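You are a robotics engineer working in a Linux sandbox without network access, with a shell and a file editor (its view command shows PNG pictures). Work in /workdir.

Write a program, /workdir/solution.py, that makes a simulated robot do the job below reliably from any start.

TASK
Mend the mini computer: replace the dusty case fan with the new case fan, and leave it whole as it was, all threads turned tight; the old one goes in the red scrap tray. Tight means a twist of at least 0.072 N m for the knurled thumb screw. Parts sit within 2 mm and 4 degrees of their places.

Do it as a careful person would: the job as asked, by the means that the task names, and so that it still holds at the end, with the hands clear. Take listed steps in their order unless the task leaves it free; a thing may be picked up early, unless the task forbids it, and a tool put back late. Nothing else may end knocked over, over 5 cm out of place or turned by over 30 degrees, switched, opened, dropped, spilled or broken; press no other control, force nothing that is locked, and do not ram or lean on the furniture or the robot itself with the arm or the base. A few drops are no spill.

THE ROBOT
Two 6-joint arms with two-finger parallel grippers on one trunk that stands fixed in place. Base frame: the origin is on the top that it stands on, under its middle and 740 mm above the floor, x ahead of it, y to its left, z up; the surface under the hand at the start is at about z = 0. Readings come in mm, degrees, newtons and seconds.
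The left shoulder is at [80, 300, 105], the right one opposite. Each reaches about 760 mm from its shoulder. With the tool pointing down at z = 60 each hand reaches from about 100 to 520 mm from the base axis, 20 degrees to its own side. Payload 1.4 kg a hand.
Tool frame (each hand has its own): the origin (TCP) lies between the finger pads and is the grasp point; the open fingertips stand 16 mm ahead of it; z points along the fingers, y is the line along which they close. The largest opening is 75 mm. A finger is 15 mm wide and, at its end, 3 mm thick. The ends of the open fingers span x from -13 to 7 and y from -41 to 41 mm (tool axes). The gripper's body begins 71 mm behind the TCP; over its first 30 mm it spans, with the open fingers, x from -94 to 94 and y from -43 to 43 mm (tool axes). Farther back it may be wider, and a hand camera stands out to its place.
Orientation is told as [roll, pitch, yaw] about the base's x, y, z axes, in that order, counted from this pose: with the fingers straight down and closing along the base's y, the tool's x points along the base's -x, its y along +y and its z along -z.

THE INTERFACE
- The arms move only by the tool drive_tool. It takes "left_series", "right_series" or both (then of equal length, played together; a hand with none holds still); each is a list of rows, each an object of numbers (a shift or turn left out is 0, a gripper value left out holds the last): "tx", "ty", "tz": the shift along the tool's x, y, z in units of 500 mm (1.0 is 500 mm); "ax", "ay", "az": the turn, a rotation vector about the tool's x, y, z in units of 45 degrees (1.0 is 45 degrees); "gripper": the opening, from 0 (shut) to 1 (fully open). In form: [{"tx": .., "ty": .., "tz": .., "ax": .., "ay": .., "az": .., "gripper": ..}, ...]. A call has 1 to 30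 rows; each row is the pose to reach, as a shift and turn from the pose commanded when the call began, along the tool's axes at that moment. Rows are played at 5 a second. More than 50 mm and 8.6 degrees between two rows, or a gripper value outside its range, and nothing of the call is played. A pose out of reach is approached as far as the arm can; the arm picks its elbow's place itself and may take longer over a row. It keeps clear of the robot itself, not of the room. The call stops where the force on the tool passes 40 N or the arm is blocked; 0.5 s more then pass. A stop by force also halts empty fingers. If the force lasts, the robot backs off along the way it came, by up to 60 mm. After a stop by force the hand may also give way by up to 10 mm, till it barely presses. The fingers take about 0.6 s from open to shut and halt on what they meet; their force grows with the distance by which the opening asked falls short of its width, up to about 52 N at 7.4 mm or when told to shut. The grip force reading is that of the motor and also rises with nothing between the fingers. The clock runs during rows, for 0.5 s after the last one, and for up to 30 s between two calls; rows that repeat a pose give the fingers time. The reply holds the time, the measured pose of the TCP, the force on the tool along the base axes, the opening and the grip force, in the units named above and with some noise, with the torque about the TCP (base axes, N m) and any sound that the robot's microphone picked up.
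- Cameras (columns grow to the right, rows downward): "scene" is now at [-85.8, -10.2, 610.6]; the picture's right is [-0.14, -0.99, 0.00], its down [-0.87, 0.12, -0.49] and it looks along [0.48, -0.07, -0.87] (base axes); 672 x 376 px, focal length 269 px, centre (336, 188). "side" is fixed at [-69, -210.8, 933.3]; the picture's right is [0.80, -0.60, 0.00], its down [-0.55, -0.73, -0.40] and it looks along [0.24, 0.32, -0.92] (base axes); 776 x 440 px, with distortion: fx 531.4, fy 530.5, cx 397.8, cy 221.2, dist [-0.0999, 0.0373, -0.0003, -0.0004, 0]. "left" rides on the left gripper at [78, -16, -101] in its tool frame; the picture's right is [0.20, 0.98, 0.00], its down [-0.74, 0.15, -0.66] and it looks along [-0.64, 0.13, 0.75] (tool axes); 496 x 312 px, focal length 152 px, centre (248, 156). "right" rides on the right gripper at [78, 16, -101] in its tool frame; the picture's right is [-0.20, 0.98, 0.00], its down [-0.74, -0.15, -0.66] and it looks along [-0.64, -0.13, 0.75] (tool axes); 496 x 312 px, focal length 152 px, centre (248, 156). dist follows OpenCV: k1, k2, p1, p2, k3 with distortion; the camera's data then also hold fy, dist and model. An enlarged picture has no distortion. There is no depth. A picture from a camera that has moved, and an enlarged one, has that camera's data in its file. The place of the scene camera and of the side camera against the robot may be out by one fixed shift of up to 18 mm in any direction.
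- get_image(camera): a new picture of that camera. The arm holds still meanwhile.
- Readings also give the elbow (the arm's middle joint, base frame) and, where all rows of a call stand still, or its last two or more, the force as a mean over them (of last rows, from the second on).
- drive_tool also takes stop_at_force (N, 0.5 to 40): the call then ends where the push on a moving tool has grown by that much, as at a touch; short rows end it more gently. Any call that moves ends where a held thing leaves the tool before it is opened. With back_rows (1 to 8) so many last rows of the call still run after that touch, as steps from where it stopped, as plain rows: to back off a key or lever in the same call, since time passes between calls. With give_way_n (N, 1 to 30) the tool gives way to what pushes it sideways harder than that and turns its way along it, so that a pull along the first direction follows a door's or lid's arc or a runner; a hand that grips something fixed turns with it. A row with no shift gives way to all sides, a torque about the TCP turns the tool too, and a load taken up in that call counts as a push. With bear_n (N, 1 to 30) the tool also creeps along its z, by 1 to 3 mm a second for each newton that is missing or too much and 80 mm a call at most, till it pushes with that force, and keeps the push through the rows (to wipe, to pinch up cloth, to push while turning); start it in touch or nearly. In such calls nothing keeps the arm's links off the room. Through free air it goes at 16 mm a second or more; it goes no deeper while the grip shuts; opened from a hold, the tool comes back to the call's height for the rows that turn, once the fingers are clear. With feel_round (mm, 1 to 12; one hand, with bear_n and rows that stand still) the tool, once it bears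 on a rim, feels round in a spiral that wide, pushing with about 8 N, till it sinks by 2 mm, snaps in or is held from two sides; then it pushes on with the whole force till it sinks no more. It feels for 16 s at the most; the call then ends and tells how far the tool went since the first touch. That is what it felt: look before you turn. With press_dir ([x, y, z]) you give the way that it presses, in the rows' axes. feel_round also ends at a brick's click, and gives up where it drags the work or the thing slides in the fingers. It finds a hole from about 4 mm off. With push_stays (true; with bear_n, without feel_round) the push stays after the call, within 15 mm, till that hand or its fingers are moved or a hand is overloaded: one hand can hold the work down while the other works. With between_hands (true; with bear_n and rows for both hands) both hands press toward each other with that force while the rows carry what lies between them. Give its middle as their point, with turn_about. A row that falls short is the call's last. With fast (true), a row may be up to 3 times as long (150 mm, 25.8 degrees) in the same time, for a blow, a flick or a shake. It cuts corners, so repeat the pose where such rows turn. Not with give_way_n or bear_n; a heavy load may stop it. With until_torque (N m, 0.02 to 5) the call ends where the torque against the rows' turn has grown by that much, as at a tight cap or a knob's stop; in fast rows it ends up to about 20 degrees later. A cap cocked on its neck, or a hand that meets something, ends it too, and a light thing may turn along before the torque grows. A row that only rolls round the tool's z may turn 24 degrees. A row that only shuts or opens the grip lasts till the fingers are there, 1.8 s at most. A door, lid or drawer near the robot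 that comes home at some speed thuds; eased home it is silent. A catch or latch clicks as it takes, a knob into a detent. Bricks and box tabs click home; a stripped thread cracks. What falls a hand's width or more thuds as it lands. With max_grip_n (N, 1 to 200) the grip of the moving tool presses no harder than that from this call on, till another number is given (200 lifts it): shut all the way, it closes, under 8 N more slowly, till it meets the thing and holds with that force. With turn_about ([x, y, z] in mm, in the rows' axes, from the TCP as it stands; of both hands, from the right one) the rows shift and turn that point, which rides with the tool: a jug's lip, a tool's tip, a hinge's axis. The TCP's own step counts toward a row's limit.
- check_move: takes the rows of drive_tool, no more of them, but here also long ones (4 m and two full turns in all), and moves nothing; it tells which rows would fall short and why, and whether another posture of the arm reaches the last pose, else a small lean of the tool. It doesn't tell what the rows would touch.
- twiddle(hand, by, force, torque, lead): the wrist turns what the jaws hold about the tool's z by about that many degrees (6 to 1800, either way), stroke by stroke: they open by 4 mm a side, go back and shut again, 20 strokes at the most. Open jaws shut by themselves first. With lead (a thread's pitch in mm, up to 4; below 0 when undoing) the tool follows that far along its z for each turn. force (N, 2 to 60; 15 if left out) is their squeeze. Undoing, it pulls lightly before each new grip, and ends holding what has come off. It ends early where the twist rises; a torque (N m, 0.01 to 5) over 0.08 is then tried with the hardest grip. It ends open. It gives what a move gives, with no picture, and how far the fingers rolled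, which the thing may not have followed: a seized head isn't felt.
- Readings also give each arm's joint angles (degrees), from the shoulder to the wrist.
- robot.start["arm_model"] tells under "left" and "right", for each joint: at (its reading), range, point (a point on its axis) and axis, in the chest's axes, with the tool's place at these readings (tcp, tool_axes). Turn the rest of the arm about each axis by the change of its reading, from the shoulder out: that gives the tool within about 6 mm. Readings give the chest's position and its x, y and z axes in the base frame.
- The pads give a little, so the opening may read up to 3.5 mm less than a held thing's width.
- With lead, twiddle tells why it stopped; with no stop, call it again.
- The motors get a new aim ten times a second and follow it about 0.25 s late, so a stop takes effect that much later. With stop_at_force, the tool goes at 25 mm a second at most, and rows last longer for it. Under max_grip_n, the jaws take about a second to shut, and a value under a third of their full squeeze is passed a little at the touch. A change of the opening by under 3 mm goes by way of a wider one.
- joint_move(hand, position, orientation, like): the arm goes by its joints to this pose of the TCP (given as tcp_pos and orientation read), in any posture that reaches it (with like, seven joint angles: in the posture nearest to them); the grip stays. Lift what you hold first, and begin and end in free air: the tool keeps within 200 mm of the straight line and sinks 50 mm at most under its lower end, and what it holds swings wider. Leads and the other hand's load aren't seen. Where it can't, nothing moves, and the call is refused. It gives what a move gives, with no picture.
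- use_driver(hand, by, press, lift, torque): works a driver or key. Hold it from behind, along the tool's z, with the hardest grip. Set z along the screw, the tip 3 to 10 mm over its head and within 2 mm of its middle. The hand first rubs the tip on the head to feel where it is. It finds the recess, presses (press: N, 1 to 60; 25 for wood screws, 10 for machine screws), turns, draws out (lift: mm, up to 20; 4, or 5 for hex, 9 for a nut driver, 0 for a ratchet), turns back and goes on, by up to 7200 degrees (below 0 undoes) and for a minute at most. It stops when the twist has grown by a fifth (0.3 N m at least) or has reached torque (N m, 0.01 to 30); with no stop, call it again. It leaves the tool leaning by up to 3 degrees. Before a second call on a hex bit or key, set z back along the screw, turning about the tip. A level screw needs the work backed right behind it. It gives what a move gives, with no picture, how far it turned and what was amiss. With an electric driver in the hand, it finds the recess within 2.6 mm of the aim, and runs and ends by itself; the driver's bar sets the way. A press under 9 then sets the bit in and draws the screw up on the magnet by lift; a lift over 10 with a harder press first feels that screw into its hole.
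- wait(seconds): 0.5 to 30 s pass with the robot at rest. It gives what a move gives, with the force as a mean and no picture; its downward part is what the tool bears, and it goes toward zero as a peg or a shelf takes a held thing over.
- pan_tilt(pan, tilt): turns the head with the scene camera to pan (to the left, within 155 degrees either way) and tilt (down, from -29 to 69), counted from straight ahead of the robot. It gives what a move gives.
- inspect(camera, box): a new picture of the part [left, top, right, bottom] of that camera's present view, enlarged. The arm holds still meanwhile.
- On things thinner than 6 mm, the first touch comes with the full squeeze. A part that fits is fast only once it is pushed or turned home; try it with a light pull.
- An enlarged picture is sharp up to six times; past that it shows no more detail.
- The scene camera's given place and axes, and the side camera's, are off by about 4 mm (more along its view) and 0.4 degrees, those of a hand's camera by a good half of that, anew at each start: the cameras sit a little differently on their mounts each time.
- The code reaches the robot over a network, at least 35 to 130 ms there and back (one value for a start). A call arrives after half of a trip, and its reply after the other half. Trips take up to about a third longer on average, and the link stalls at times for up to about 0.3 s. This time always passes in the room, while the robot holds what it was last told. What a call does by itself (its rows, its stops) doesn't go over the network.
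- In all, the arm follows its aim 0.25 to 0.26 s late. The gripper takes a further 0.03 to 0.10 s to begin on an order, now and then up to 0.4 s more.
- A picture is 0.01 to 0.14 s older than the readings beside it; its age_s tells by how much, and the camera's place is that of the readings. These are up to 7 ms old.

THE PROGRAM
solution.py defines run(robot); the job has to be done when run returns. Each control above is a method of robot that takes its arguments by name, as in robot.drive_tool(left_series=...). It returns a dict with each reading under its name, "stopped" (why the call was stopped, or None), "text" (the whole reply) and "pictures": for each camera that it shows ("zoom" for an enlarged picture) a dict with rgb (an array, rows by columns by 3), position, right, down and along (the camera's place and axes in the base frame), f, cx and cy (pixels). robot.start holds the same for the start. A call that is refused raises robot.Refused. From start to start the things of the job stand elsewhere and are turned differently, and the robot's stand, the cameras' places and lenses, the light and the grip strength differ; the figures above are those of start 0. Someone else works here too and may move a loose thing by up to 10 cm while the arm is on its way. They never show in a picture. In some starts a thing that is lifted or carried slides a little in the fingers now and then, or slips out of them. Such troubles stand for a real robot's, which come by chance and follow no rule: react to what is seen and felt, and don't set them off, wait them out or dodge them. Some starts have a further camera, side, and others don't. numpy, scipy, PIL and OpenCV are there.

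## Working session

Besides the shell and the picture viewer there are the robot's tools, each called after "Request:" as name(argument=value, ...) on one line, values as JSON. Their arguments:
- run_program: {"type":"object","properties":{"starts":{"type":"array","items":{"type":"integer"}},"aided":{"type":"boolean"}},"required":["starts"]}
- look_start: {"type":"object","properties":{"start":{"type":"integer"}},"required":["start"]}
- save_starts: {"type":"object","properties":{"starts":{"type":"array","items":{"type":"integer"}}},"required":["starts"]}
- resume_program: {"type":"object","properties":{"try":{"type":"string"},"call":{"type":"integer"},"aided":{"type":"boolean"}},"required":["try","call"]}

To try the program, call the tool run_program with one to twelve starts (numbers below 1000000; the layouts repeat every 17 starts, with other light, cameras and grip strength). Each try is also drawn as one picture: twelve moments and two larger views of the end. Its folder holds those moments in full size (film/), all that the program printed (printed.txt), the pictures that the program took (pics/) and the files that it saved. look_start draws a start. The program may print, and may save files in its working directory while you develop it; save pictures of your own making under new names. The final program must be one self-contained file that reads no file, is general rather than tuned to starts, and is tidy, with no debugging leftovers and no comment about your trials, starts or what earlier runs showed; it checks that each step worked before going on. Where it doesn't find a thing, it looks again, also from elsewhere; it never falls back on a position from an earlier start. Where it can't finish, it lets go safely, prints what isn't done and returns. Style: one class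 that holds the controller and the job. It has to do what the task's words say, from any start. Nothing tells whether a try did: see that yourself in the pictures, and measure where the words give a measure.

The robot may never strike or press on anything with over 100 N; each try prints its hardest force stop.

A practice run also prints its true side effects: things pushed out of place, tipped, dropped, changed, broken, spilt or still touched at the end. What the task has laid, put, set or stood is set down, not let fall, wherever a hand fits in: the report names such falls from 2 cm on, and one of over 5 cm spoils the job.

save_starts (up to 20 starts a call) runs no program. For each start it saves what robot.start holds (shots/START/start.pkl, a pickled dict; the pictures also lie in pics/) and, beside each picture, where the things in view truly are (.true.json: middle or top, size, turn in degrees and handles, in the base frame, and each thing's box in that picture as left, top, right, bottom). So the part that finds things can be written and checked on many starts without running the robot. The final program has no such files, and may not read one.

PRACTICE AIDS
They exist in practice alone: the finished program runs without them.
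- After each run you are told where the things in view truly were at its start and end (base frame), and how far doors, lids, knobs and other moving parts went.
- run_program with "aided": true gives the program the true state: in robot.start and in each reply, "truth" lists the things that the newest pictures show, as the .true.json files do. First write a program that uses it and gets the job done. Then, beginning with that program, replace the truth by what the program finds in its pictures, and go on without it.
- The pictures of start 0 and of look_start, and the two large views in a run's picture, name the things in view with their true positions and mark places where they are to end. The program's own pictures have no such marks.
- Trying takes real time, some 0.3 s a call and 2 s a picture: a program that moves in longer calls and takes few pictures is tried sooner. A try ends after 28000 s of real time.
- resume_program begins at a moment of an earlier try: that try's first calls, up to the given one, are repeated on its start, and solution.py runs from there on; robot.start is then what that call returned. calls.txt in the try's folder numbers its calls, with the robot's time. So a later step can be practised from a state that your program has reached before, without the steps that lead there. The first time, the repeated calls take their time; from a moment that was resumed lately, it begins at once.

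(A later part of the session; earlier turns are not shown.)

```bash
cd /workdir && cat src/e_job.py
```

```text
# ---------------------------------------------------------------- the job

FAIR, SURE = 0.6, 0.8          # shares of a model's edges found in the picture
CELL = 4.0                     # size of a square of the table's map
TABLE = np.dstack([*np.mgrid[-120:600:CELL, -680:680:CELL], np.zeros((180, 340))])
SLOTS = {"left": slice(0, 6), "right": slice(6, 12), "scene": slice(12, 18), "case": slice(18, 21)}


def lookup(heights, points):
    i, j = np.rint((points[:, :2] - TABLE[0, 0, :2]) / CELL).astype(int).T
    return heights[np.clip(i, 0, TABLE.shape[0] - 1), np.clip(j, 0, TABLE.shape[1] - 1)]


def under(item, margin, pose=None):
    """The squares of the map that a thing covers."""
    local = apply(inv(levelled(item.pose if pose is None else pose, 0)), TABLE)
    return (abs(local) < item.size / 2 + margin)[..., :2].all(axis=2)


class FanSwap:
    """Steers the arms by sight and does the job. A step that fails raises RuntimeError."""

    def __init__(self, robot):
        self.robot = robot
        self.now = dict(robot.start)
        self.arms = {side: make_arm(robot.start, side) for side in ("left", "right")}
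        self.lenses = {name: make_view(robot.start["pictures"][name]) for name in ("left", "right", "scene")}
        self.case, self.lid, self.screw, self.tray = make_case(), make_lid(), make_screw(), make_tray()
        self.bridge, self.duct, self.old_fan, self.new_fan = make_bridge(), make_duct(), make_old_fan(), make_new_fan()
        self.top = self.lid        # what shows where the computer is: its lid or its open case
        self.heights = self.tops = TABLE[..., 2]    # maps of the table, with the case hollow and with it full
        self.tried = []            # the holds tried in this step
        # A Kalman filter over the arms' joint errors, the scene camera's error and the case's x, y and yaw.
        self.state = np.zeros(21)
        self.doubt = np.diag(np.square([1.8, 1.5, 1.5, 2, 2.5, 2.5] * 2 + [10, 10, 10, 0.4, 0.4, 0.4, 999, 999, 999.0]))

    # ------------------------------------------------------------ moving

    def tool(self, arm):
        """Where the hand truly is, as far as known."""
        return chain(arm, arm.links + self.state[SLOTS[arm.side]])[0]

    def opening(self, arm):
        return self.now[arm.side + "_opening"]

    def aims_for(self, arm, poses):
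        """What to command for these true poses, each joint led by its friction and play; and the last joints and lead."""
        errors, slack = self.state[SLOTS[arm.side]], FRICTION + PLAY
        joints, lead, aims = arm.links, arm.lead, []
        for pose in poses:
            wanted = solve(arm, pose, joints + errors, arm.limits[BEND, 1] - 3 + errors[BEND]) - errors
            joints, lead = wanted, np.clip(lead + 4 * (wanted - joints), -slack, slack)
            aims.append(chain(arm, joints + lead)[0])
        return aims, joints, lead

    def play(self, arm, rows, **options):
        self.now.update(self.robot.drive_tool(**{arm.side + "_series": rows}, **options))
        motors = solve(arm, read_pose(self.now, arm.side), read_joints(self.now, arm.side))
        arm.links = np.clip(arm.links, motors - PLAY, motors + PLAY)

    def drive(self, arm, poses, settle=4, **options):
        """Take the hand through the poses; tells why it was stopped, if it was."""
        aims, arm.due, arm.lead = self.aims_for(arm, poses)
        aims = filled([arm.aim] + aims, 48, 8.4) + aims[-1:] * settle
        for first in range(0, len(aims), 30):
            self.play(arm, rows_for(arm.aim, aims[first:first + 30]), **options)
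            arm.aim = aims[first:first + 30][-1]
            if self.now["stopped"] or "out of reach" in self.now["text"]:
                arm.aim, arm.lead = read_pose(self.now, arm.side), np.zeros(6)
                return self.now["stopped"] or "out of reach"
        return None

    def fly(self, arm, poses):
        """Move through free air; part of what the hand misses is taken into account from now on."""
        stopped = self.drive(arm, poses)
        miss = gap(chain(arm, arm.due)[0], chain(arm, arm.links)[0])
        if not stopped:
            arm.aim = moved(arm.aim, miss if norm(miss) > 6 else 0.4 * miss)
        if stopped or norm(miss) > 20:
            raise RuntimeError(f"the {arm.side} arm did not arrive: {stopped or 'it fell short'}")

    def glide(self, arm, goal):
        self.fly(arm, straight(self.tool(arm), goal, 12))

    def feel(self, arm, goal):
        """Move in short, slow stages; tells whether something held the hand back."""
        way, poses = gap(self.tool(arm), goal)[:3], straight(self.tool(arm), goal, 2)
        for stage in (poses[first:first + 3] for first in range(0, len(poses), 3)):
            if self.drive(arm, stage, 1, stop_at_force=22) or gap(self.tool(arm), stage[-1])[:3] @ way > 3.2 * norm(way):
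                return True
        return False

    def nudge(self, arm, shift):
        """Shift the command a little, with each joint's lead left as it is: the steadiest way to creep on."""
        rows, arm.aim = rows_for(arm.aim, [frame(shift) @ arm.aim] * 2), frame(shift) @ arm.aim
        self.play(arm, rows)

    def way(self, arm, start, goal, item=None, in_hand=None):
        """The hand's way to the goal or to above it. A carried item keeps low, just clear of what is under it."""
        poses, points = across_table(arm, start, goal), np.vstack(finger_hulls(60))
        lowest, end = max(start[2, 3], goal[2, 3], HOVER), [at_height(goal, max(goal[2, 3], HOVER))]
        if item:
            poses = [pose @ inv(poses[-1]) @ at_height(goal, 0) for pose in poses]
            points = np.vstack([points, apply(in_hand, footprint(item))])
            lowest, end = 40 + inv(in_hand)[2, 3], []
        levels = np.array([(lookup(self.tops, apply(pose, points)) + 12 - apply(pose, points)[:, 2]).max()
                           for pose in poses])
        rows_apart = abs(np.arange(len(poses))[:, None] - np.arange(len(poses)))
        levels = (levels - 12 * np.maximum(rows_apart - 2, 0)).max(axis=1)
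        return [at_height(pose, max(level, lowest)) for pose, level in zip(poses, levels)] + end

    def travel(self, arm, goal):
        way = self.way(arm, self.tool(arm), goal, arm.held, arm.in_hand)
        self.fly(arm, filled([self.tool(arm), way[0]] + way, 24, 7.5))

    def can_move(self, arm, poses):
        poses = self.way(arm, self.tool(arm), poses[0])[::8] + poses
        aims, _, _ = self.aims_for(arm, poses[:29] + poses[-1:])
        return "fall short" not in self.robot.check_move(**{arm.side + "_series": rows_for(arm.aim, aims)})["text"]

    def rest(self, arm):
        """Swing the arm out to its side, out of the scene camera's view of the table."""
        goal = around(arm, 330, 92 * arm.outward, ALOFT)
        if norm(gap(self.tool(arm), goal)) > 30:
            self.travel(arm, goal)

    def open_to(self, arm, opening):
        self.play(arm, [{"gripper": min(opening / 75, 1.0)}] * 2)

    def pinch(self, arm, item, force):
        self.play(arm, [{"gripper": 0.0}] * 2, max_grip_n=force)
        return self.grips(arm, item)

    def grips(self, arm, item):
        return abs(self.opening(arm) - item.width) < 3.5

    # ------------------------------------------------------------ seeing

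    def view(self, camera, points=None):
        """A new picture, enlarged about the points; `slopes` tell how the filter's errors move its `pivot`."""
        lens, arm, errors = self.lenses[camera], self.arms.get(camera), self.state[SLOTS[camera]]
        if arm:
            pivot, slopes = chain(arm, arm.links + errors)
            pose, hulls = pivot @ arm.mount, [apply(pivot, hull) for hull in finger_hulls(self.opening(arm))]
        else:
            pose = pivot = moved(lens.pose, errors)
            slopes, hulls = np.eye(6), []
        size = np.array(lens.hidden.shape[::-1], float)
        low, high = np.zeros(2), size
        if points is not None:
            pixels = np.clip(project(SimpleNamespace(**{**vars(lens), "pose": pose}), points), 0, size)
            low, high = pixels.min(axis=0), pixels.max(axis=0)
        half = size / 2 * np.clip(((high - low) / size).max(), 1 / 6, 1)
        middle = np.clip((low + high) / 2, half, size - half)
        picture = self.robot.inspect(camera=camera, box=np.r_[middle - half, middle + half].tolist())["pictures"]["zoom"]
        view = behind(make_view(picture, pose), hulls)
        view.camera, view.pivot, view.slopes = camera, pivot[:3, 3], slopes
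        return view

    def learn(self, view, fit):
        """Feed a sight of the computer to the filter, and correct the view and the fit by what it has learnt."""
        own, (x, y, yaw) = SLOTS[view.camera], self.state[SLOTS["case"]]
        miss = gap(fit.pose, frame((x, y, 0), yaw) @ self.top.seat)
        slopes = np.zeros((6, len(self.state)))
        slopes[:, own] = view.slopes
        slopes[:3] += np.radians(np.cross(slopes[3:].T, fit.pose[:3, 3] - view.pivot)).T
        slopes[[0, 1, 5], SLOTS["case"]] = -np.eye(3)
        noise = fit.doubt + np.diag(np.square([0.6, 0.6, 0.6, 0.3, 0.3, 0.2])) * (1 + min(norm(miss) / 12, 2) ** 2)
        self.loosen(view.camera, 0.03 if view.camera in self.arms else 0)
        for slid in (0.05, 3, 100):
            doubt = self.doubt + np.diag([0] * 18 + [slid ** 2] * 3)
            spread = slopes @ doubt @ slopes.T + noise
            if miss @ np.linalg.solve(spread, miss) < 40:
                gain = doubt @ slopes.T @ inv(spread)
                self.state, self.doubt = self.state + gain @ miss, doubt - gain @ spread @ gain.T
                step = view.slopes @ (gain @ miss)[own]
                view.pose, fit.pose = moved(view.pose, step, view.pivot), moved(fit.pose, step, view.pivot)
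                return
        self.loosen(view.camera, 0.3)

    def loosen(self, slot, amount):
        """Tell the filter that these values may have changed by about so much."""
        self.doubt[SLOTS[slot], SLOTS[slot]] += amount ** 2 * np.eye(len(self.state[SLOTS[slot]]))

    def sight(self, camera, item, leeways):
        """Fit a thing near where it was last seen, with growing leeway; gives the view, or None if it isn't there."""
        arm, sights = self.arms.get(camera), []
        for leeway in leeways:
            view = self.view(camera, hull_of(item, item.pose, 6 + 6 * leeway))
            if arm and arm.held and arm.held is not item:
                view = behind(view, [hull_of(arm.held, self.tool(arm) @ arm.in_hand)])
            sights.append((find(view, item, item.pose, *leeway * np.array([6, 2, 2.5, 1.2])), view))
            if sights[-1][0].share > SURE:
                break
        fit, view = max(sights, key=lambda sight: sight[0].share)
        if fit.share < FAIR:
            return None
        if item is self.top:
            self.learn(view, fit)
            self.case.pose = fit.pose @ inv(item.seat)
        item.pose = fit.pose
        return view

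    def look(self, camera, item, leeways=(1, 3)):
        view = self.sight(camera, item, leeways)
        if not view:
            raise RuntimeError(f"the {item.name} is not where it was")
        return view

    def outlooks(self):
        """Wide views of the table: the scene camera's first, then the hands' from several places."""
        yield self.view("scene")
        for arm in self.arms.values():
            for direction in (30, -20, -60):
                self.travel(arm, aloft(arm, direction))
                yield self.view(arm.side)
            self.rest(arm)

    def search(self, item, levels):
        """Look for a thing all over the table, lying at one of these heights."""
        rivals = [other for other in (self.case, self.old_fan, self.new_fan) if other is not item and other.size[0] == item.size[0]]
        for view in self.outlooks():
            for z in levels:
                fits = [find(view, item, frame((240, y, z)), 300, 180, 6, 3) for y in (-280, 280)]
                for rough in sorted(fits, key=lambda fit: -fit.share):
                    near = self.view(view.camera, hull_of(item, rough.pose, 25))
                    fit, *others = [find(near, each, rough.pose, 20, 10, 12, 10) for each in [item] + rivals]
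                    if fit.share > max([0.7] + [other.share for other in others]):
                        item.pose = self.oriented(near, fit.pose) if item is self.lid else fit.pose
                        return self.clear_view()
        raise RuntimeError(f"the {item.name} cannot be found")

    def locate(self, item, levels=(0, 20, 40, 58)):
        """Find a thing with the scene camera, wherever it has got to."""
        if item.pose is None or not self.sight("scene", item, (1.5, 4)):
            self.search(item, levels)
            if item is self.top:
                self.state[SLOTS["case"]] = *item.pose[:2, 3], yaw_of(item.pose)
                self.loosen("case", 100)
                self.look("scene", item)

    def oriented(self, view, lid_pose):
        """The lid's outline is square: the thumb screw tells which corner is which."""
        turned = [lid_pose @ frame(yaw=yaw) for yaw in (0, 90, 180, 270)]
        heads = [apply(pose @ inv(self.lid.seat) @ self.screw.seat, footprint(self.screw, 0) + (0, 0, 14)) for pose in turned]
        pixels = project(view, heads).astype(np.float32)
        return turned[cv2.remap(view.smooth, pixels, None, cv2.INTER_LINEAR).std(axis=(1, 2)).argmax()]

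    def clear_view(self):
        for arm in self.arms.values():
            self.rest(arm)

    def covered(self):
        return norm(gap(self.case.pose, self.lid.pose)[:2]) < 140

    def survey(self):
        self.clear_view()
        self.locate(self.lid, (52, 0, 26))
        if not self.covered():
            self.locate(self.case, [0])
        self.locate(self.tray, [0])

    def map_table(self, item=None):
        """How high things may stand on the table, the item left out: what shows against the bare mat is free."""
        view = self.view("scene")
        colours = np.log(view.smooth)
        pixels = project(view, TABLE[45:120:5, 60:-60:5])
        samples = np.array([colours[int(v), int(u)] for u, v in pixels[in_sight(view, pixels)]])
        colours -= samples[(norm(samples[:, None] - samples, axis=2) < 0.05).sum(axis=1).argmax()]
        shade = colours.mean(axis=2)
        bare = (norm(colours - shade[..., None], axis=2) < 0.045) & (abs(shade) < 0.25)
        if item:
            bare |= behind(view, [hull_of(item, item.pose, 6)]).hidden > behind(view, [hull_of(self.case, self.case.pose)]).hidden
        view.hidden = cv2.morphologyEx(np.uint8(~bare), cv2.MORPH_CLOSE, np.ones((3, 3)))
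        covered = [~in_sight(view, project(view, TABLE + (0, 0, z))) for z in range(0, 140, 10)]
        heights = 10.0 * np.logical_and.accumulate(covered).sum(axis=0)
        beyond = TABLE[..., 0] - self.case.pose[0, 3] - 80
        backdrop = cv2.blur(np.float32((heights > 100) & (beyond > 0)), (15, 15)) > 0.6
< truncated lines 279-398 >
..., arm):
        """Ease off, open, rise, and look where the thing has come to lie."""
        item, arm.held = arm.held, None
        item.pose = self.tool(arm) @ arm.in_hand
        self.drive(arm, [raised(self.tool(arm), 0.3)])
        self.open_to(arm, item.width + 9)
        self.loosen("case", 2)
        self.glide(arm, at_height(self.tool(arm), min(self.tool(arm)[2, 3] + 50, HOVER)))

    def lower(self, arm, goal):
        """Lower the held thing, level, till it rests on what is below, and let it go."""
        self.feel(arm, raised(goal, -12) @ inv(arm.in_hand))
        if (self.tool(arm) @ arm.in_hand)[2, 3] > goal[2, 3] + 9:
            for heights in (self.heights, self.tops):
                heights[under(arm.held, 30, goal)] += 30
            raise RuntimeError(f"something is in the way under the {arm.held.name}")
        self.let_go(arm)

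    def set_down(self, arm, goal):
        item = arm.held
        self.glide(arm, raised(goal, 30) @ inv(arm.in_hand))
        self.see_held(arm)
        self.lower(arm, goal)
        self.look(arm.side, item)

    def seat_of(self, item):
        return nearest(alike(item, self.case.pose @ item.seat), item.pose)

    def misfit(self, item):
        """How far the item's corners are beside its seat, and how far above or below it."""
        corners = footprint(item, 0)
        offsets = apply(inv(self.seat_of(item)) @ item.pose, corners) - corners
        return norm(offsets[:, :2], axis=1).max(), abs(offsets[:, 2]).max()

    def seated(self, item, high=3.2):
        aside, above = self.misfit(item)
        return aside < 2.5 and above < high

    def over_seat(self, arm, height):
        return raised(self.seat_of(arm.held), height) @ inv(arm.in_hand)

    def see_both(self, arm):
        """Measure the held thing and the case, which the lid would hide."""
        self.see_held(arm)
        if arm.held is not self.lid:
            self.look(arm.side, self.case)

    def push_home(self, arm, shift):
        """Lower the held thing the last way into its seat; tells whether it got there."""
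        self.feel(arm, self.over_seat(arm, -3) @ shift)
        self.loosen("case", 1)
        self.see_both(arm)
        return self.seated(arm.held, 2 + arm.held.entry / 5)

    def insert(self, arm):
        """Line the held thing up just above its pins and lower it; where it catches, lift it and try a little aside."""
        item = arm.held
        self.see_both(arm)
        self.glide(arm, self.over_seat(arm, item.entry + 8))
        for aside in ((0, 0), (0.8, 0), (-0.8, 0), (0, 0.7), (0, -0.7), (1.4, 0), (-1.4, 0)):
            shift = frame((*aside, 0))
            for tolerance in np.arange(0.5, 1.2, 0.07):
                self.see_both(arm)
                goal = self.over_seat(arm, item.entry + 3) @ shift
                if norm(gap(self.tool(arm), goal) * (1, 1, 0.2, 0.3, 0.3, 1)) < tolerance:
                    break
                self.glide(arm, goal)
            if self.push_home(arm, shift):
                return self.let_go(arm)
            self.feel(arm, self.over_seat(arm, item.entry + 3))
        raise RuntimeError(f"the {item.name} does not go into its seat")

    def hanging_screw(self, arm):
        """Where the thumb screw should be that rides in the held lid."""
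        return self.tool(arm) @ arm.in_hand @ inv(self.lid.seat) @ raised(self.screw.seat, LOOSE)

    def offset(self, camera, item, pose, height=0.01, hulls=()):
        """How far a camera that looks at the screw's corner sees a thing from this pose; not a number if it doesn't."""
        view = behind(self.view(camera, hull_of(self.screw, raised(self.case.pose @ self.screw.seat, 8), 25)), hulls)
        fit = find(view, item, pose, 8, 0, height, 0.01)
        return gap(pose, fit.pose)[:3] * (1 if fit.share > 0.5 else np.nan)

    def steer_screw(self, arm, aside):
        """Lower the lid bit by bit with the screw over its hole; tells whether the screw went in or was pushed up."""
        hanging = self.offset(arm.side, self.screw, self.hanging_screw(arm), 3)
        for _ in range(20):
            screw = self.hanging_screw(arm)
            reckoned = gap(self.case.pose @ self.screw.seat, screw)[:3]
            x, y, z = reckoned + self.offset("scene", self.screw, screw) - aside
            pushed = self.offset(arm.side, self.screw, screw, 3) - hanging
            if not (pushed[2] < 1.1 and norm(pushed) < 2.5 and np.isfinite(z)):
                return False
            if z < 5.8:
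                break
            self.nudge(arm, (-0.5 * x, -0.5 * y, -1.2))
        self.case.pose[:2, 3] += (reckoned + hanging + pushed)[:2]    # the hole is where the screw stands now
        return True

    def close_lid(self, arm):
        """Put the lid on. The screw in it has to meet its hole within a millimetre, or it would topple out."""
        for _ in range(6):
            self.glide(arm, self.over_seat(arm, 55))
            self.see_held(arm)
            aside = self.offset("scene", self.case, self.case.pose, hulls=[hull_of(self.lid, self.lid.pose)])
            if np.isnan(aside).any():
                raise RuntimeError("the thumb screw's hole is not where it was")
            for height in (22, 15):
                self.glide(arm, self.over_seat(arm, height))
                self.see_held(arm)
            if self.steer_screw(arm, aside) and self.push_home(arm, frame()):
                return self.let_go(arm)
            self.feel(arm, self.over_seat(arm, 12))
        raise RuntimeError("the lid does not go on")

    def back_off(self):
        """Set down on a free place what a hand still holds, and take the hands up."""
        for arm in self.arms.values():
            item = arm.held = arm.held if arm.held and self.grips(arm, arm.held) else None
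            if item:
                self.travel(arm, self.tool(arm))
                item.pose = self.tool(arm) @ arm.in_hand
                _, grip, goal = self.plan(item, [(0, arm, inv(arm.in_hand))], self.free_places(item))
                self.travel(arm, goal @ grip)
                self.lower(arm, goal)
            elif self.tool(arm)[2, 3] < HOVER - 4:
                self.open_to(arm, self.opening(arm) + 6)
                self.glide(arm, at_height(self.tool(arm), HOVER))

    # ------------------------------------------------------------ the steps

    def find_part(self, item):
        self.survey()
        if item.pose is None:
            item.pose = self.case.pose @ item.seat
        if item is not self.lid:
            self.locate(item)
        self.map_table(item)

    def move(self, item, places):
        arm, grip, goal = self.plan(item, self.holds(item), places)
        self.pick(arm, item, grip)
        self.travel(arm, goal @ inv(arm.in_hand))
        self.set_down(arm, goal)

    def set_aside(self, item):
        self.find_part(item)
        self.move(item, self.free_places(item))

    def in_tray(self, item):
        return norm(apply(inv(self.tray.pose), item.pose[:3, 3])) < 35 and tilt_of(item.pose) < 8

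    def scrap(self, item):
        self.find_part(item)
        floor = frame((0, 0, 4))
        arm, grip, goal = self.plan(item, self.holds(item), alike(item, levelled(self.tray.pose, 0) @ floor))
        self.pick(arm, item, grip)
        self.travel(arm, goal @ inv(arm.in_hand))
        self.look(arm.side, self.tray, (2, 5))
        self.set_down(arm, nearest(alike(item, self.tray.pose @ floor), goal))
        if not self.in_tray(item):
            raise RuntimeError(f"the {item.name} is not in the tray")

    def nearer_places(self, item):
        """Free places from which the item has less far to go and to turn into its seat."""
        seat = self.seat_of(item)
        rest = abs(gap(item.pose, seat)).sum() - 40
        return [place for place in self.free_places(item) if abs(gap(place, seat)).sum() < rest]

    def build_in(self, item):
        self.find_part(item)
        if not self.seated(item):
            if item is self.lid and self.covered():
                self.move(item, self.free_places(item))
                self.find_part(item)
            try:
                arm, grip, goal = self.plan(item, self.holds(item), alike(item, self.case.pose @ item.seat))
            except RuntimeError:
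                self.move(item, self.nearer_places(item) or self.free_places(item))
                raise
            if item is self.lid:    # once held, it will hide the case from the hand's camera
                self.travel(arm, goal @ grip)
                self.look(arm.side, self.case, (2, 5))
            self.pick(arm, item, grip)
            self.travel(arm, goal @ inv(arm.in_hand))
            if item is self.lid:
                self.close_lid(arm)
            else:
                self.insert(arm)
                self.look(arm.side, self.case)
            self.look(arm.side, item)
            if not self.seated(item):
                raise RuntimeError(f"the {item.name} does not sit in its place")
        if item is self.lid:
            self.top = self.lid

    def screw_rise(self):
        """How far the thumb screw stands above its tight place, by the scene camera."""
        self.survey()
        view = self.look("scene", self.lid)
        seat = self.case.pose @ self.screw.seat
        fit = max((refine(view, seat, self.screw.looks[0], (0.01, 1, 9, 0.01, 0.01, 0.01), (6, 5, 5), raised(seat, z))
                   for z in range(0, 12, 2)), key=lambda fit: fit.hits)
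        return fit.pose[2, 3] - seat[2, 3]

    def over_screw(self, arm, rise, roll):
        """The hand's pose on the screw's head, rolled from the middle of the wrist's range."""
        hand = raised(self.case.pose @ self.screw.seat @ self.screw.grips[0], rise)
        return moved(hand, np.r_[0, 0, 0, self.case.pose[:3, 2] * (bearing(arm, hand[:3, 3])[1] + roll - yaw_of(hand))])

    def stroke(self, arm, rise, first, last, **options):
        """Grip the head at one roll and turn it to another; tells why the turn was stopped, and the twist at its end."""
        here = self.tool(arm)
        if norm(gap(here, self.over_screw(arm, rise, 0))[:3]) > 8:
            self.open_to(arm, 30)
            self.travel(arm, self.over_screw(arm, rise, first))
            self.look(arm.side, self.lid)
            self.glide(arm, self.over_screw(arm, rise + 15, first))
            if self.feel(arm, self.over_screw(arm, rise, first)):
                raise RuntimeError("the fingers do not get round the thumb screw")
        else:
            roll = wrapped(yaw_of(here) - bearing(arm, here[:3, 3])[1])
            self.fly(arm, [self.over_screw(arm, rise, r) for r in np.linspace(roll, first, int(abs(first - roll) / 7.5) + 2)[1:]])
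        self.look(arm.side, self.lid)
        for _ in range(2):
            if norm(gap(self.tool(arm), self.over_screw(arm, rise, first))[:3]) > 1:
                self.glide(arm, self.over_screw(arm, rise, first))
        if not self.pinch(arm, self.screw, 30):
            raise RuntimeError("the fingers did not get the thumb screw")
        rolls = np.linspace(first, last, int(abs(last - first) / 7) + 2)[1:]
        stopped = self.drive(arm, [self.over_screw(arm, rise + PITCH * (r - first) / 360, r) for r in rolls], 0, **options)
        twist = self.now[arm.side + "_wrist_torque"][2]
        self.open_to(arm, 27)
        self.loosen("case", 2)
        return stopped, twist

    def screw_arm(self):
        return min(self.arms.values(), key=lambda arm: abs(bearing(arm, self.over_screw(arm, 0, 0)[:3, 3])[0] - 280))

    def undo_screw(self):
        """Turn the screw out till it has been seen twice at the top of its thread."""
        rises = [self.screw_rise()]
        for _ in range(4):
            for height in np.arange(np.clip(rises[-1], 0, THREAD - 1), THREAD, PITCH / 2):
                self.stroke(self.screw_arm(), height, -90, 90)
            rises.append(self.screw_rise())
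            if min(rises[-2:]) > THREAD - 0.8:
                return
        raise RuntimeError("the thumb screw does not come up")

    def tighten_screw(self):
        """Run the screw down, turn on till the fingers slip, and weigh that twist against the empty hand's."""
        rise = self.screw_rise()
        arm = self.screw_arm()
        for height in np.arange(rise, -1.5, -PITCH / 2):
            stopped, _ = self.stroke(arm, max(height, 0), 90, -90, until_torque=0.12)
            if stopped:
                break
        for _ in range(2):
            _, twist = self.stroke(arm, 0, 12, -12)
        self.drive(arm, [self.over_screw(arm, 0, roll) for roll in (-18, -24, -30, -36)], 0)
        twist -= self.now[arm.side + "_wrist_torque"][2]
        print(f"The thumb screw bears {twist:.2f} N m.")
        if twist < TIGHT:
            raise RuntimeError("the thumb screw is not tight yet")
        if self.screw_rise() > 1.6:
            self.undo_screw()
            raise RuntimeError("the thumb screw jammed before it was down")

    def finish(self):
        self.survey()
        self.locate(self.old_fan)
        if not self.in_tray(self.old_fan):
            self.scrap(self.old_fan)
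            self.clear_view()

    def persist(self, step, *items):
        """Try a step till it has worked, each time with empty hands; tells whether it did."""
        self.tried = []
        for _ in range(8):
            try:
                self.back_off()
                step(*items)
                return True
            except (RuntimeError, self.robot.Refused) as trouble:
                print(f"Trouble: {trouble}.")
        return False

    def give_up(self):
        """Where no free place was to be had, put what is held on whatever lies under it."""
        for arm in self.arms.values():
            if arm.held:
                self.feel(arm, at_height(self.tool(arm), 10))
                self.let_go(arm)

    def get_ready(self):
        for arm in self.arms.values():
            self.wake(arm)
        self.survey()
        self.locate(self.new_fan, [0])
        for arm in self.arms.values():
            self.calibrate(arm)

    def steps(self):
        return [("find the things", self.get_ready),
                ("undo the thumb screw", self.undo_screw),
                *((f"take off the {item.name}", self.set_aside, item) for item in (self.lid, self.bridge, self.duct)),
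                ("put the dusty fan in the scrap tray", self.scrap, self.old_fan),
                *((f"fit the {item.name}", self.build_in, item) for item in (self.new_fan, self.duct, self.bridge, self.lid)),
                ("tighten the thumb screw", self.tighten_screw),
                ("look the work over", self.finish)]

    def run(self):
        steps = self.steps()
        while steps and self.persist(*steps[0][1:]):
            steps.pop(0)
        if steps and not self.persist(self.clear_view):
            self.give_up()
        print("Not done: " + "; ".join(step[0] for step in steps) + "." if steps else "Done.")


def run(robot):
    FanSwap(robot).run()
```

```bash
cd /workdir && sed -n 276,402p src/e_job.py
```

```text
        heights = 10.0 * np.logical_and.accumulate(covered).sum(axis=0)
        beyond = TABLE[..., 0] - self.case.pose[0, 3] - 80
        backdrop = cv2.blur(np.float32((heights > 100) & (beyond > 0)), (15, 15)) > 0.6
        backdrop = (cv2.dilate(np.uint8(backdrop), np.ones((13, 13))) > 0) & (beyond > 0)
        heights[backdrop] = 1.6 * beyond[backdrop]    # the leaflet behind the computer leans back
        heights[under(self.case, 45) & (heights > 60)] = 60
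        for box, floor in ((self.case, 15), (self.tray, 4)):
            heights[under(box, 7)] = box.size[2]
            heights[under(box, -9)] = floor
        heights[under(self.duct, -8, self.case.pose @ self.duct.seat)] = 27    # the heat sink
        self.heights = heights
        self.tops = np.where(under(self.case, 0), self.case.size[2], heights)

    # ------------------------------------------------------------ getting ready

    def wake(self, arm):
        """Lift the hand clear, and find from its own fingers how its camera truly sits."""
        self.glide(arm, at_height(self.tool(arm), ALOFT))
        self.open_to(arm, 75)
        edges, brightest = finger_edges(self.opening(arm)), 0
        for direction, roll in ((-20, 0), (-45, -40), (-45, -70), (0, 40), (40, 0), (70, 40)):
            self.travel(arm, aloft(arm, direction, roll))
            view = self.view(arm.side, apply(self.tool(arm), corners_of(-35, 12, -58, 58, -25, 20)))
            view.smooth = brightest = np.maximum(brightest, view.smooth)
            view.pose, view.hidden = arm.mount, 0 * view.hidden
            fit = max((refine(view, np.eye(4), edges, (3, 3, 3, 0.01, 0.01, 0.01), (14, 10, 7, 5, 3, 2, 2), frame((x, y, 0)))
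                       for x in (-3, 0, 3) for y in (-3, 0, 3)), key=lambda fit: fit.hits)
            if fit.share > SURE:
                break
        if fit.share < FAIR:
            raise RuntimeError(f"the {arm.side} camera does not show its fingers")
        arm.mount = inv(fit.pose) @ arm.mount
        self.rest(arm)

    def calibrate(self, arm):
        """Look at the computer from several sides, so that the filter learns the arm's errors."""
        reach, direction = bearing(arm, self.case.pose[:3, 3])
        reach = min(reach - 20, 350)
        for back, z, roll, leeway in ((20, 130, 0, 5), (0, 115, -75, 2), (0, 115, 75, 2), (80, 150, 0, 2)):
            self.travel(arm, around(arm, reach - back, direction + roll / 15, z, roll))
            self.look(arm.side, self.top, (leeway, 7))
        self.rest(arm)

    # ------------------------------------------------------------ choosing grasps and places

    def crowding(self, item, hand):
        """How badly the open fingers, and far less the gripper above them, would meet other things."""
        depths = []
        for hull in finger_hulls(item.width + 12):
            points = apply(hand, np.linspace(hull[:4], hull[4:], 12).reshape(-1, 3))
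            depths.append(np.clip(lookup(self.heights, points) - np.maximum(points[:, 2], 5), 0, 20).max())
        return 0.15 * depths[0] + 0.7 * max(depths[1:])

    def holds(self, item):
        """The ways in which a hand can take the item, with their cost; those already tried cost more."""
        for arm in self.arms.values():
            for grip in item.grips:
                hand = item.pose @ grip
                cost = strain(arm, hand) + self.crowding(item, hand) + tilt_of(grip) / 5
                cost += 3 * sum(arm is one and grip is other for one, other in self.tried)
                if cost < 30 and self.can_move(arm, [raised(hand, -6)]):
                    yield cost, arm, grip

    def plan(self, item, holds, goals):
        """The arm, grip and goal with which the item is moved most easily."""
        options = [(cost + strain(arm, goal @ grip) + norm(gap(item.pose, goal)) / 300, arm, grip, goal)
                   for cost, arm, grip in holds for goal in goals]
        least, best = 30, None
        for cost, arm, grip, goal in sorted(options, key=lambda option: option[0]):
            if cost < least and cost + self.crowding(item, goal @ grip) < least:
                way = self.way(arm, item.pose @ grip, goal @ grip, item, inv(grip))
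                cost += self.crowding(item, goal @ grip) + max(pose[2, 3] - HOVER for pose in way + [at_height(goal, HOVER)]) / 20
                if cost < least and self.can_move(arm, way[::2] + [raised(goal @ grip, -12)]):
                    least, best = cost - 0.1, (arm, grip, goal)
        if not best:
            raise RuntimeError(f"no hand can take the {item.name} to its place")
        return best

    def free_places(self, item):
        """Poses on the bare table with room all round."""
        places = []
        for yaw in (0, 90):
            room = (abs(rotation((0, 0, yaw)) @ item.size)[:2] + (36 if item is self.lid else 50)) / CELL
            taken = cv2.dilate(self.heights, np.ones(room.astype(int) | 1), borderValue=1)
            for point in TABLE[::4, ::4][taken[::4, ::4] == 0]:
                places += [frame(point, yaw), frame(point, yaw + 180)]
        return places

    # ------------------------------------------------------------ handling the parts

    def see_held(self, arm):
        """Measure how the thing lies in the fingers now."""
        item = arm.held
        item.pose = self.tool(arm) @ arm.in_hand
        if not self.grips(arm, item):
            raise RuntimeError(f"the {item.name} has slipped out of the fingers")
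        self.look(arm.side, item, (1, 3, 8))
        arm.in_hand = inv(self.tool(arm)) @ item.pose

    def pick(self, arm, item, grip):
        """Line the hand up by sight, grip the thing and draw it gently off its pins."""
        self.tried.append((arm, grip))
        self.open_to(arm, item.width + 11)
        self.travel(arm, item.pose @ grip)
        self.look(arm.side, item, (2, 5))
        for _ in range(5):
            self.glide(arm, item.pose @ raised(grip, 14))
            self.look(arm.side, item)
            if norm(gap(self.tool(arm), item.pose @ raised(grip, 14)) * (1, 1, 1, 0.5, 0.5, 1)) < 2:
                break
        self.feel(arm, item.pose @ grip)
        if norm(gap(self.tool(arm), item.pose @ grip)) > 4 or not self.pinch(arm, item, 25):
            raise RuntimeError(f"the fingers did not get the {item.name}")
        arm.held, arm.in_hand, taken_at = item, inv(self.tool(arm)) @ item.pose, self.tool(arm)
        self.loosen("case", 2)
        if self.feel(arm, raised(taken_at, item.entry + 3)):
            self.feel(arm, taken_at)
            self.let_go(arm)
            raise RuntimeError(f"the {item.name} does not come up")
        self.top = self.case
        self.see_held(arm)

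    def let_go(self, arm):
        """Ease off, open, rise, and look where the thing has come to lie."""
        item, arm.held = arm.held, None
        item.pose = self.tool(arm) @ arm.in_hand
        self.drive(arm, [raised(self.tool(arm), 0.3)])
```

```bash
cd /workdir && cat build.py ed.py dev/log.py dev/exp_screw.py L; ls; ls tries 2>/dev/null | tail -20
```

```text
import sys,glob,base64,pickle,zlib
from types import SimpleNamespace
# build.py final | dev [last] | resume run step [last]
src=''.join(open(f).read() for f in sorted(glob.glob('/workdir/src/[a-z]_*.py'))); a=sys.argv[1:]
if a[0]!='final':
    res=None; last=None
    if a[0]=='dev' and len(a)>1: last=int(a[1])
    if a[0]=='resume':
        b=open(f'/workdir/runs/{a[1]}/state{a[2]}.bin','rb').read(); res=(int(a[2]),base64.b64encode(b).decode()); print('call',pickle.loads(zlib.decompress(b))['calls'])
        if len(a)>3: last=int(a[3])
    src+=open('/workdir/dev/log.py').read()+f'RESUME={res!r}\nLAST={last!r}\n'
open('/workdir/solution.py','w').write(src); compile(src,'s','exec')
def sub(f,a,b,n=1):
    p=f'/workdir/{f}' if '/' in f else __import__('glob').glob(f'/workdir/src/{f}_*.py')[0]; s=open(p).read()
    assert s.count(a)==n,(s.count(a),a); open(p,'w').write(s.replace(a,b))
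def fn(f,name,new):
    import re,glob
    p=glob.glob(f'/workdir/src/{f}_*.py')[0]; s=open(p).read()
    m=re.search(r'^( *)def '+name+r'\(.*\n(?:(?:\1 +.*)?\n)*',s,re.M); old=m.group(0); body=old.rstrip('\n')
    open(p,'w').write(s[:m.start()]+((new.strip('\n')+old[len(body):]) if new else '')+s[m.end():])


# ================= development wrapper (not part of the final program)
import pickle, time, os, base64, zlib, traceback
np.set_printoptions(precision=2, suppress=True, linewidth=220)
LOG = open('log.txt', 'w')
D = SimpleNamespace(calls=0, pics=0, clock=0, truth=None, depth=0, views=[], others={})
def log(*a): print(f'{D.calls:4d} {D.clock:6.0f}', ' ' * D.depth, *a, file=LOG, flush=True)
def ps(T): return f'({T[0,3]:.1f},{T[1,3]:.1f},{T[2,3]:.1f} y{yaw_of(T):.1f} t{tilt_of(T):.1f})'
def short(a):
    if isinstance(a, np.ndarray) and a.shape == (4, 4): return ps(a)
    if isinstance(a, SimpleNamespace): return getattr(a, 'name', None) or getattr(a, 'side', None) or getattr(a, 'camera', '?')
    if isinstance(a, (list, tuple)): return '[' + ','.join(short(x) for x in a) + ']' if len(a) < 6 else f'[{len(a)}]'
    if isinstance(a, float): return f'{a:.2f}'
    return str(a)
KEYS = ('case fan', 'computer', 'thumb', 'duct', 'bridge', 'tray')
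def truth():
    if D.truth: log('TRUTH', '; '.join(f"{t['name'].replace('case fan', '').split()[-1][:5]}{[int(c) for c in t['centre']]}y{t['yaw']:.0f}" + (f"t{t['tilt']}" if t['tilt'] else '') for t in D.truth if 'centre' in t and any(k in t['name'] for k in KEYS)))
class Spy:
    def __init__(s, r): s.r = r; s.start = r.start; s.Refused = r.Refused
    def __getattr__(s, n):
        def f(**k):
            r = getattr(s.r, n)(**k)
            if n != 'check_move' or COUNT_CHECKS: D.calls += 1
            D.clock = r.get('clock', D.clock); D.truth = r.pop('truth', D.truth)
            for t in D.truth or []:
                if 'centre' in t and not any(k in t['name'] for k in KEYS + ('silver', 'nickel')):
                    key = t['name'], t['name'] == 'leaflet' and round(t['centre'][1] / 700)
                    was = D.others.setdefault(key, t['centre'])
                    if norm(np.subtract(was, t['centre'])) > 1.5: log('MOVED', t['name'], was, t['centre']); D.others[key] = t['centre']
            if n == 'check_move' and 'short' in r['text']: log('check', r['text'][:170])
            if n == 'drive_tool':
                h = 'left' if 'left_series' in k else 'right'
                ex = [l for l in r['text'].split('\n') if not l.startswith(('left_', 'right_', 'left joints allow', 'right joints allow', 'chest', 'head', 'clock'))]
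                log('.', h[0], len(k[h + '_series']), {a: b for a, b in k.items() if 'series' not in a} or '', r[h + '_tcp_pos'], 'F', r[h + '_force'], 'Tz', r[h + '_wrist_torque'][2], 'o', r[h + '_opening'], ('!! ' + ' '.join(ex)) if ex else '')
            return r
        return f
COUNT_CHECKS = True
_find = find
def find(view, item, guess, *a):
    t = time.process_time(); fit = _find(view, item, guess, *a)
    log('fit', view.n, view.camera, item.name, f'r{a[0]:.0f} share {fit.share:.2f} hits {fit.hits:.0f}/{len(fit.edges)}', ps(fit.pose), 'd', gap(guess, fit.pose).round(1), f'{time.process_time()-t:.1f}s')
    D.views.append((view.n, view.pose.copy(), view.f, view.centre, np.packbits(view.hidden), item.name, guess, a, fit.pose.copy(), fit.edges.astype(np.float32)))
    return fit
class Dev(FanSwap):
    def view(s, *a):
        v = FanSwap.view(s, *a); v.n = D.calls; cv2.imwrite(f'v{v.n:04d}.png', v.rgb[..., ::-1]); return v
    def learn(s, view, fit):
        FanSwap.learn(s, view, fit); log('learn', s.state[SLOTS[view.camera]], s.state[18:])
def traced(n):
    g = getattr(FanSwap, n)
    def f(s, *a, **k):
        if n in ENTER: log(n.upper(), *map(short, a), k or '')
        D.depth += 1
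        try: r = g(s, *a, **k)
        except Exception as e:
            if not getattr(e, 'told', 0): log('RAISED', n, repr(e)); e.told = 1; truth()
            raise
        finally: D.depth -= 1
        if r is not None and n != 'feel': log(n, '->', short(r))
        if n in ('glide', 'feel'): log(n, 'HELD' if r else 'miss', gap(a[1], s.tool(a[0])).round(1))
        if n in ('stroke', 'insert', 'screw_rise', 'set_aside', 'scrap', 'build_in', 'pick', 'steer_screw', 'close_lid'): truth()
        if n == 'wake': log('mount', a[0].mount[:3, 3])
        return r
    setattr(Dev, n, f)
ENTER = 'wake calibrate search pick let_go set_down lower insert close_lid nudge set_aside scrap build_in stroke undo_screw tighten_screw survey'.split()
for n in ENTER + 'plan misfit screw_rise glide feel steer_screw'.split():
    if hasattr(FanSwap, n): traced(n)
def dump(job):
    d = {k: v for k, v in vars(job).items() if k not in ('robot', 'lenses', 'now', 'steps', 'persist', 'tried', 'tops') and not hasattr(v, 'looks')}
    d['poses'] = {k: v.pose for k, v in vars(job).items() if hasattr(v, 'looks') and k not in ('top', 'robot')}; d['topname'] = job.top.name
    d['lens'] = {k: (v.pose, v.f, v.centre, v.hidden.shape) for k, v in job.lenses.items()}; d['calls'] = D.calls
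    return zlib.compress(pickle.dumps(d))
def run(robot):
    if RESUME: robot.start = {**robot.start, 'pictures': {k: dict(rgb=np.zeros((9, 9, 3), np.uint8), position=(0, 0, 0), right=(1, 0, 0), down=(0, 1, 0), along=(0, 0, 1), f=1, cx=1, cy=1) for k in ('left', 'right', 'scene')}}
    job = Dev(Spy(robot)); first = 0
    if RESUME:
        first = RESUME[0]; d = pickle.loads(zlib.decompress(base64.b64decode(RESUME[1])))
        for k, p in d.pop('poses').items(): getattr(job, k).pose = p
        job.top = job.lid if d.pop('topname') == 'lid' else job.case; D.calls = d.pop('calls')
        job.lenses = {k: SimpleNamespace(pose=p, f=f, centre=c, hidden=np.zeros(s, np.uint8)) for k, (p, f, c, s) in d.pop('lens').items()}
        vars(job).update(d)
    steps = job.steps(); persist = job.persist; count = [first]
    job.steps = lambda: steps[first:LAST]
    def marked(*a):
        log('STEP', count[0], steps[count[0]][0]); open(f'state{count[0]}.bin', 'wb').write(dump(job)); count[0] += 1; return persist(*a)
    job.persist = marked
    try: job.run()
    except Exception: log(traceback.format_exc()); raise
    finally: log('END'); truth(); open('views.bin', 'wb').write(zlib.compress(pickle.dumps(D.views)))

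_steer = Dev.steer_screw; N = [0]
def steer_screw(self, arm, hole):
    N[0] += 1
    def T(): return [(t['centre'], t['tilt']) for t in D.truth if 'thumb' in t['name'] or 'r lid' in t['name']]
    r = _steer(self, arm, hole); log('EXP', r, T())
    return r and N[0] > 4
Dev.steer_screw = steer_screw
#!/bin/bash
# L run-glob [from to] : condensed log; V=1 keeps moves
d=/workdir/runs/$1; [ -d $d ] || d=$(ls -d /workdir/runs/$1* | tail -1)
awk -v a=${2:-0} -v b=${3:-99999} '($1+0>=a && $1+0<=b) || $1 !~ /^[0-9]+$/' $d/log.txt | if [ -z "$V" ]; then awk '$3!="." || /!!/'; else cat; fi | sed -E 's/ +/ /g; s/\[ /[/g; s/ \]/]/g; s/, /,/g' | cut -c1-${W:-210}
L
R
bias.py
bias2.py
build.py
cal.py
cp.pkl
dev
dq.pkl
e1.py
ed.py
err.pkl
kin.py
lg
lib.py
mont.py
mp.py
mp2.py
pics
reg.py
runs
shots
show.py
smoke.py
solution.py
src
src_021
start0
summ.py
t1.py
t10.py
t11.py
t12.py
t13.py
t14.py
t2.py
t3.py
t4.py
t5.py
t6.py
t7.py
t8.py
t9.py
```

```bash
cd /workdir && ls runs | tail -30; cat show.py lib.py smoke.py; ./L 031_start* | tail -80
```

```text
018_start3
019_start3
019_start7
020_start11
020_start14
020_start2
020_start3
020_start5
020_start7
021_start1
021_start14
021_start4
021_start6
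021_start8
021_start9
022_start0
023_start14
024_start12
024_start13
024_start14
024_start15
024_start4
024_start9
025_start9
026_start9
027_start9
028_start9
029_start13
030_start14
031_start14
from lib import *
# show.py run cols scale n1 n2 ...   (F=1 refit, G=gain)
R=loadviews(sys.argv[1]); ims=[]; k=float(sys.argv[3]); G=float(os.environ.get('G',1))
if os.path.exists("pics/m.png"): os.remove("pics/m.png")
for n in map(int,sys.argv[4:]):
    while not os.path.exists(f"{R[0].d}/v{n:04d}.png") and n<3000: n+=1
    rs=[r for r in R if r.n==n]
    if not rs: im=cv2.resize(np.clip(cv2.imread(f'{R[0].d}/v{n:04d}.png')*G,0,255).astype(np.uint8),None,fx=k,fy=k)
    else:
        r=rs[-1]; v=getview(r); P,E=r.fit,r.edges
        if os.environ.get('F'): f=find(v,models()[r.name],r.guess,*r.args); P,E=f.pose,f.edges; print(n,f.share,P[:3,3],tilt_of(P))
        im=drawfit(v,P,E,k,G)
    cv2.putText(im,str(n),(3,14),0,0.5,(0,255,0),1); ims.append(im)
grid(ims,int(sys.argv[2]))
import pickle,glob,json,sys,os
for f in ('a_geom','b_models','c_vis','d_arm'):
    if os.path.exists(f'/workdir/src/{f}.py'): exec(open(f'/workdir/src/{f}.py').read())
np.set_printoptions(precision=2,suppress=True,linewidth=200)
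def read_pose(st,h):
    r,p,y=st[h+'_orientation']; return frame(st[h+'_tcp_pos'],axes=rotation((0,0,y))@rotation((0,p,0))@rotation((r,0,0)))@DOWN
def loadrec(run):
    rec=pickle.load(open(f'/workdir/runs/{run}/rec.pkl','rb')); st={}; P={}
    for n,k,r in rec:
        st.update(r)
        if k.get('tag'): P[k['tag']]=(list(r['pictures'].values())[0],dict(st))
    return P
def draw(v,items,k=1,gain=1):
    im=cv2.resize(np.clip(v.rgb[...,::-1]*float(gain),0,255).astype(np.uint8),None,fx=k,fy=k,interpolation=cv2.INTER_CUBIC)
    for T,E,col in items:
        px=project(v,apply(T,facing(v,T,E)[:,:3]))
        for u in (px[in_sight(v,px)]+.5)*k-.5: cv2.circle(im,(int(round(u[0]*8)),int(round(u[1]*8))),5,col,-1,cv2.LINE_AA,3)
    return im
def ortho(v,T,z,box,k,grid=10,gain=1):
    x=np.arange(box[1],box[0],-1/k); y=np.arange(box[3],box[2],-1/k)
    X,Y=np.meshgrid(x,y,indexing='ij'); uv=project(v,apply(T,np.dstack([X,Y,X*0+z]))).astype(np.float32)
    im=np.clip(cv2.remap(v.rgb,uv,None,cv2.INTER_CUBIC)[...,::-1]*float(gain),0,255).astype(np.uint8).copy()
    if grid:
      for a in range(-200,200,grid):
        for b in range(-200,200,grid): cv2.circle(im,(int((box[3]-b)*k),int((box[1]-a)*k)),2 if a==b==0 else 1,(255,0,255),-1)
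    return im
def grid(ims,cols,out='/workdir/pics/m.png'):
    h=max(i.shape[0] for i in ims); w=max(i.shape[1] for i in ims); g=np.zeros(((len(ims)+cols-1)//cols*h,cols*w,3),np.uint8)
    for k,i in enumerate(ims): g[k//cols*h:k//cols*h+i.shape[0],k%cols*w:k%cols*w+i.shape[1]]=i
    cv2.imwrite(out,g)
import zlib
def loadviews(run):
    d=f'/workdir/runs/{run}'; d=d if os.path.isdir(d) else sorted(glob.glob(d+'*'))[0]; out=[]
    for n,pose,f,c,h,name,guess,args,fp,E in pickle.loads(zlib.decompress(open(d+'/views.bin','rb').read())):
        out.append(SimpleNamespace(n=n,pose=pose,f=f,c=c,h=h,name=name,guess=guess,args=args,fit=fp,edges=E.astype(float),d=d))
    return out
def getview(r):
    rgb=cv2.imread(f'{r.d}/v{r.n:04d}.png')[...,::-1]; v=make_view(dict(rgb=rgb,f=r.f,cx=r.c[0]+.5,cy=r.c[1]+.5),r.pose)
    v.hidden=np.unpackbits(r.h)[:v.hidden.size].reshape(v.hidden.shape); return v
def models(): return {t.name:t for t in (make_lid(),make_case(),make_bridge(),make_duct(),make_new_fan(),make_old_fan(),make_tray(),make_screw())}
def drawfit(v,P,E,k=1,gain=1):
    im=draw(v,[],k,gain); pl,px,ac,st=match_edges(v,P,E,2)
    if len(pl):
        q=project(v,apply(P,pl)); ok=st*np.exp(-.5*((q-px)*ac).sum(1)**2)
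        for u,o in zip((q+.5)*k-.5,ok): cv2.circle(im,(int(u[0]*8),int(u[1]*8)),6 if o>.6 else 10,(0,255,255) if o>.6 else (255,0,255),-1,cv2.LINE_AA,3)
    return im
import pickle,runpy,os,numpy as np,cv2
os.makedirs('/tmp/smoke',exist_ok=True); os.chdir('/tmp/smoke')
G={}; exec(compile(open('/workdir/solution.py').read(),'/workdir/solution.py','exec'),G); from scipy.spatial.transform import Rotation as Rot
class R:
    class Refused(Exception): pass
    def __init__(s): s.start=pickle.load(open('/workdir/shots/'+__import__('sys').argv[1]+'/start.pkl','rb')); s.st=dict(s.start); s.arms={h:G['make_arm'](s.start,h) for h in('left','right')}
    def drive_tool(s,**k):
        h='left' if 'left_series' in k else 'right'; a=s.arms[h]; base=a.aim; assert len(k[h+'_series'])<=30
        for w in k[h+'_series']:
            T=base@G['frame']([500*w.get(x,0) for x in('tx','ty','tz')],axes=G['rotation']([45*w.get(x,0) for x in('ax','ay','az')])); g=G['gap'](a.aim,T)
            assert np.linalg.norm(g[:3])<50 and np.linalg.norm(g[3:])<8.6,g
            a.aim=T; a.links=G['solve'](a,T,a.links)
        s.st[h+'_tcp_pos']=T[:3,3].round(1).tolist(); s.st[h+'_orientation']=Rot.from_matrix((T@G['DOWN'])[:3,:3]).as_euler('xyz',degrees=True).tolist(); s.st[h+'_joint angles']=np.insert(a.links,2,0).tolist(); return dict(s.st)
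    def check_move(s,**k): return {'text':'ok'}
    def inspect(s,camera,box):
        p=dict(s.start['pictures'][camera]); H,W=p['rgb'].shape[:2]; k=W/(box[2]-box[0])
        p.update(rgb=cv2.warpAffine(p['rgb'],np.array([[k,0,-k*box[0]+(k-1)/2],[0,k,-k*box[1]+(k-1)/2]]),(W,H)),f=p['f']*k,cx=(p['cx']-box[0])*k,cy=(p['cy']-box[1])*k); return {'pictures':{'zoom':p}}

from types import SimpleNamespace as NS
Dev=G['Dev']; Dev.wake=lambda s,a: s.rest(a); Dev.grips=lambda s,a,i: True
G['find']=lambda v,it,g,*a: NS(pose=g,share=1,hits=100,doubt=np.eye(6)*.01)
import json,glob,sys
T={t['name']:t for f in glob.glob(f'/workdir/shots/{sys.argv[1]}/**/*.true.json',recursive=True) for t in (lambda j: j if isinstance(j,list) else j['things'])(json.load(open(f)))}
def search(s,it,levels):
    t=T[{'lid':'mini computer','scrap tray':'red scrap tray','new fan':'new case fan'}[it.name]]; it.pose=G['frame']((*t['centre'][:2],52*(it.name=='lid')),t['yaw']+90)
Dev.search=search; Dev.seated=lambda s,i,h=0: max(s.misfit(i))<6
rises=iter([0,5,5,5,0,0]); sr=Dev.screw_rise; Dev.screw_rise=lambda s:(sr(s),next(rises))[1]; G['TIGHT']=-1
import signal; signal.alarm(200); G["run"](R())
 162 0 STEP 2 take off the lid
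 163 452 EXP 300 90 (60.4,600.1,184.4 y90.1 t4.6) [-87.5,13.0,0.0,73.4,84.7,90.6,-1.7] [63.0,379.0,361.9]
 164 455 EXP 300 90 (62.5,-602.8,185.3 y-89.5 t9.9) [-91.7,10.0,0.0,78.9,84.7,90.3,-2.4] [58.1,-366.1,365.0]
 166 458 EXP 350 80 (121.5,644.0,185.4 y80.1 t7.9) [-77.2,22.1,0.0,60.8,85.1,90.4,-1.7] [86.9,415.9,349.9]
 167 461 EXP 350 80 (122.3,-642.8,185.6 y-79.7 t11.8) [-81.7,19.0,0.0,67.6,85.2,90.0,-2.3] [75.0,-405.1,354.9]
 169 465 EXP 350 95 (30.4,646.8,184.5 y94.9 t7.4) [-92.5,22.2,0.0,60.9,85.4,90.4,-1.9] [54.9,420.2,349.1]
 170 468 EXP 350 95 (29.7,-647.2,184.7 y-95.2 t11.8) [-97.2,18.9,0.0,67.8,84.9,90.4,-2.1] [46.9,-405.1,354.8]
 172 471 EXP 400 90 (61.1,701.8,184.9 y89.8 t13.1) [-87.2,31.2,0.0,47.2,84.3,90.3,-2.0] [68.1,457.1,330.8]
 173 474 EXP 400 90 (58.9,-701.7,186.5 y-90.1 t15.7) [-91.9,29.1,0.0,53.1,85.6,90.6,-2.5] [55.2,-448.1,335.9]
 174 474 END
 174 474 TRUTH new[143,201,5]y112; lid[214,-20,63]y-90; screw[156,-79,67]y99
```

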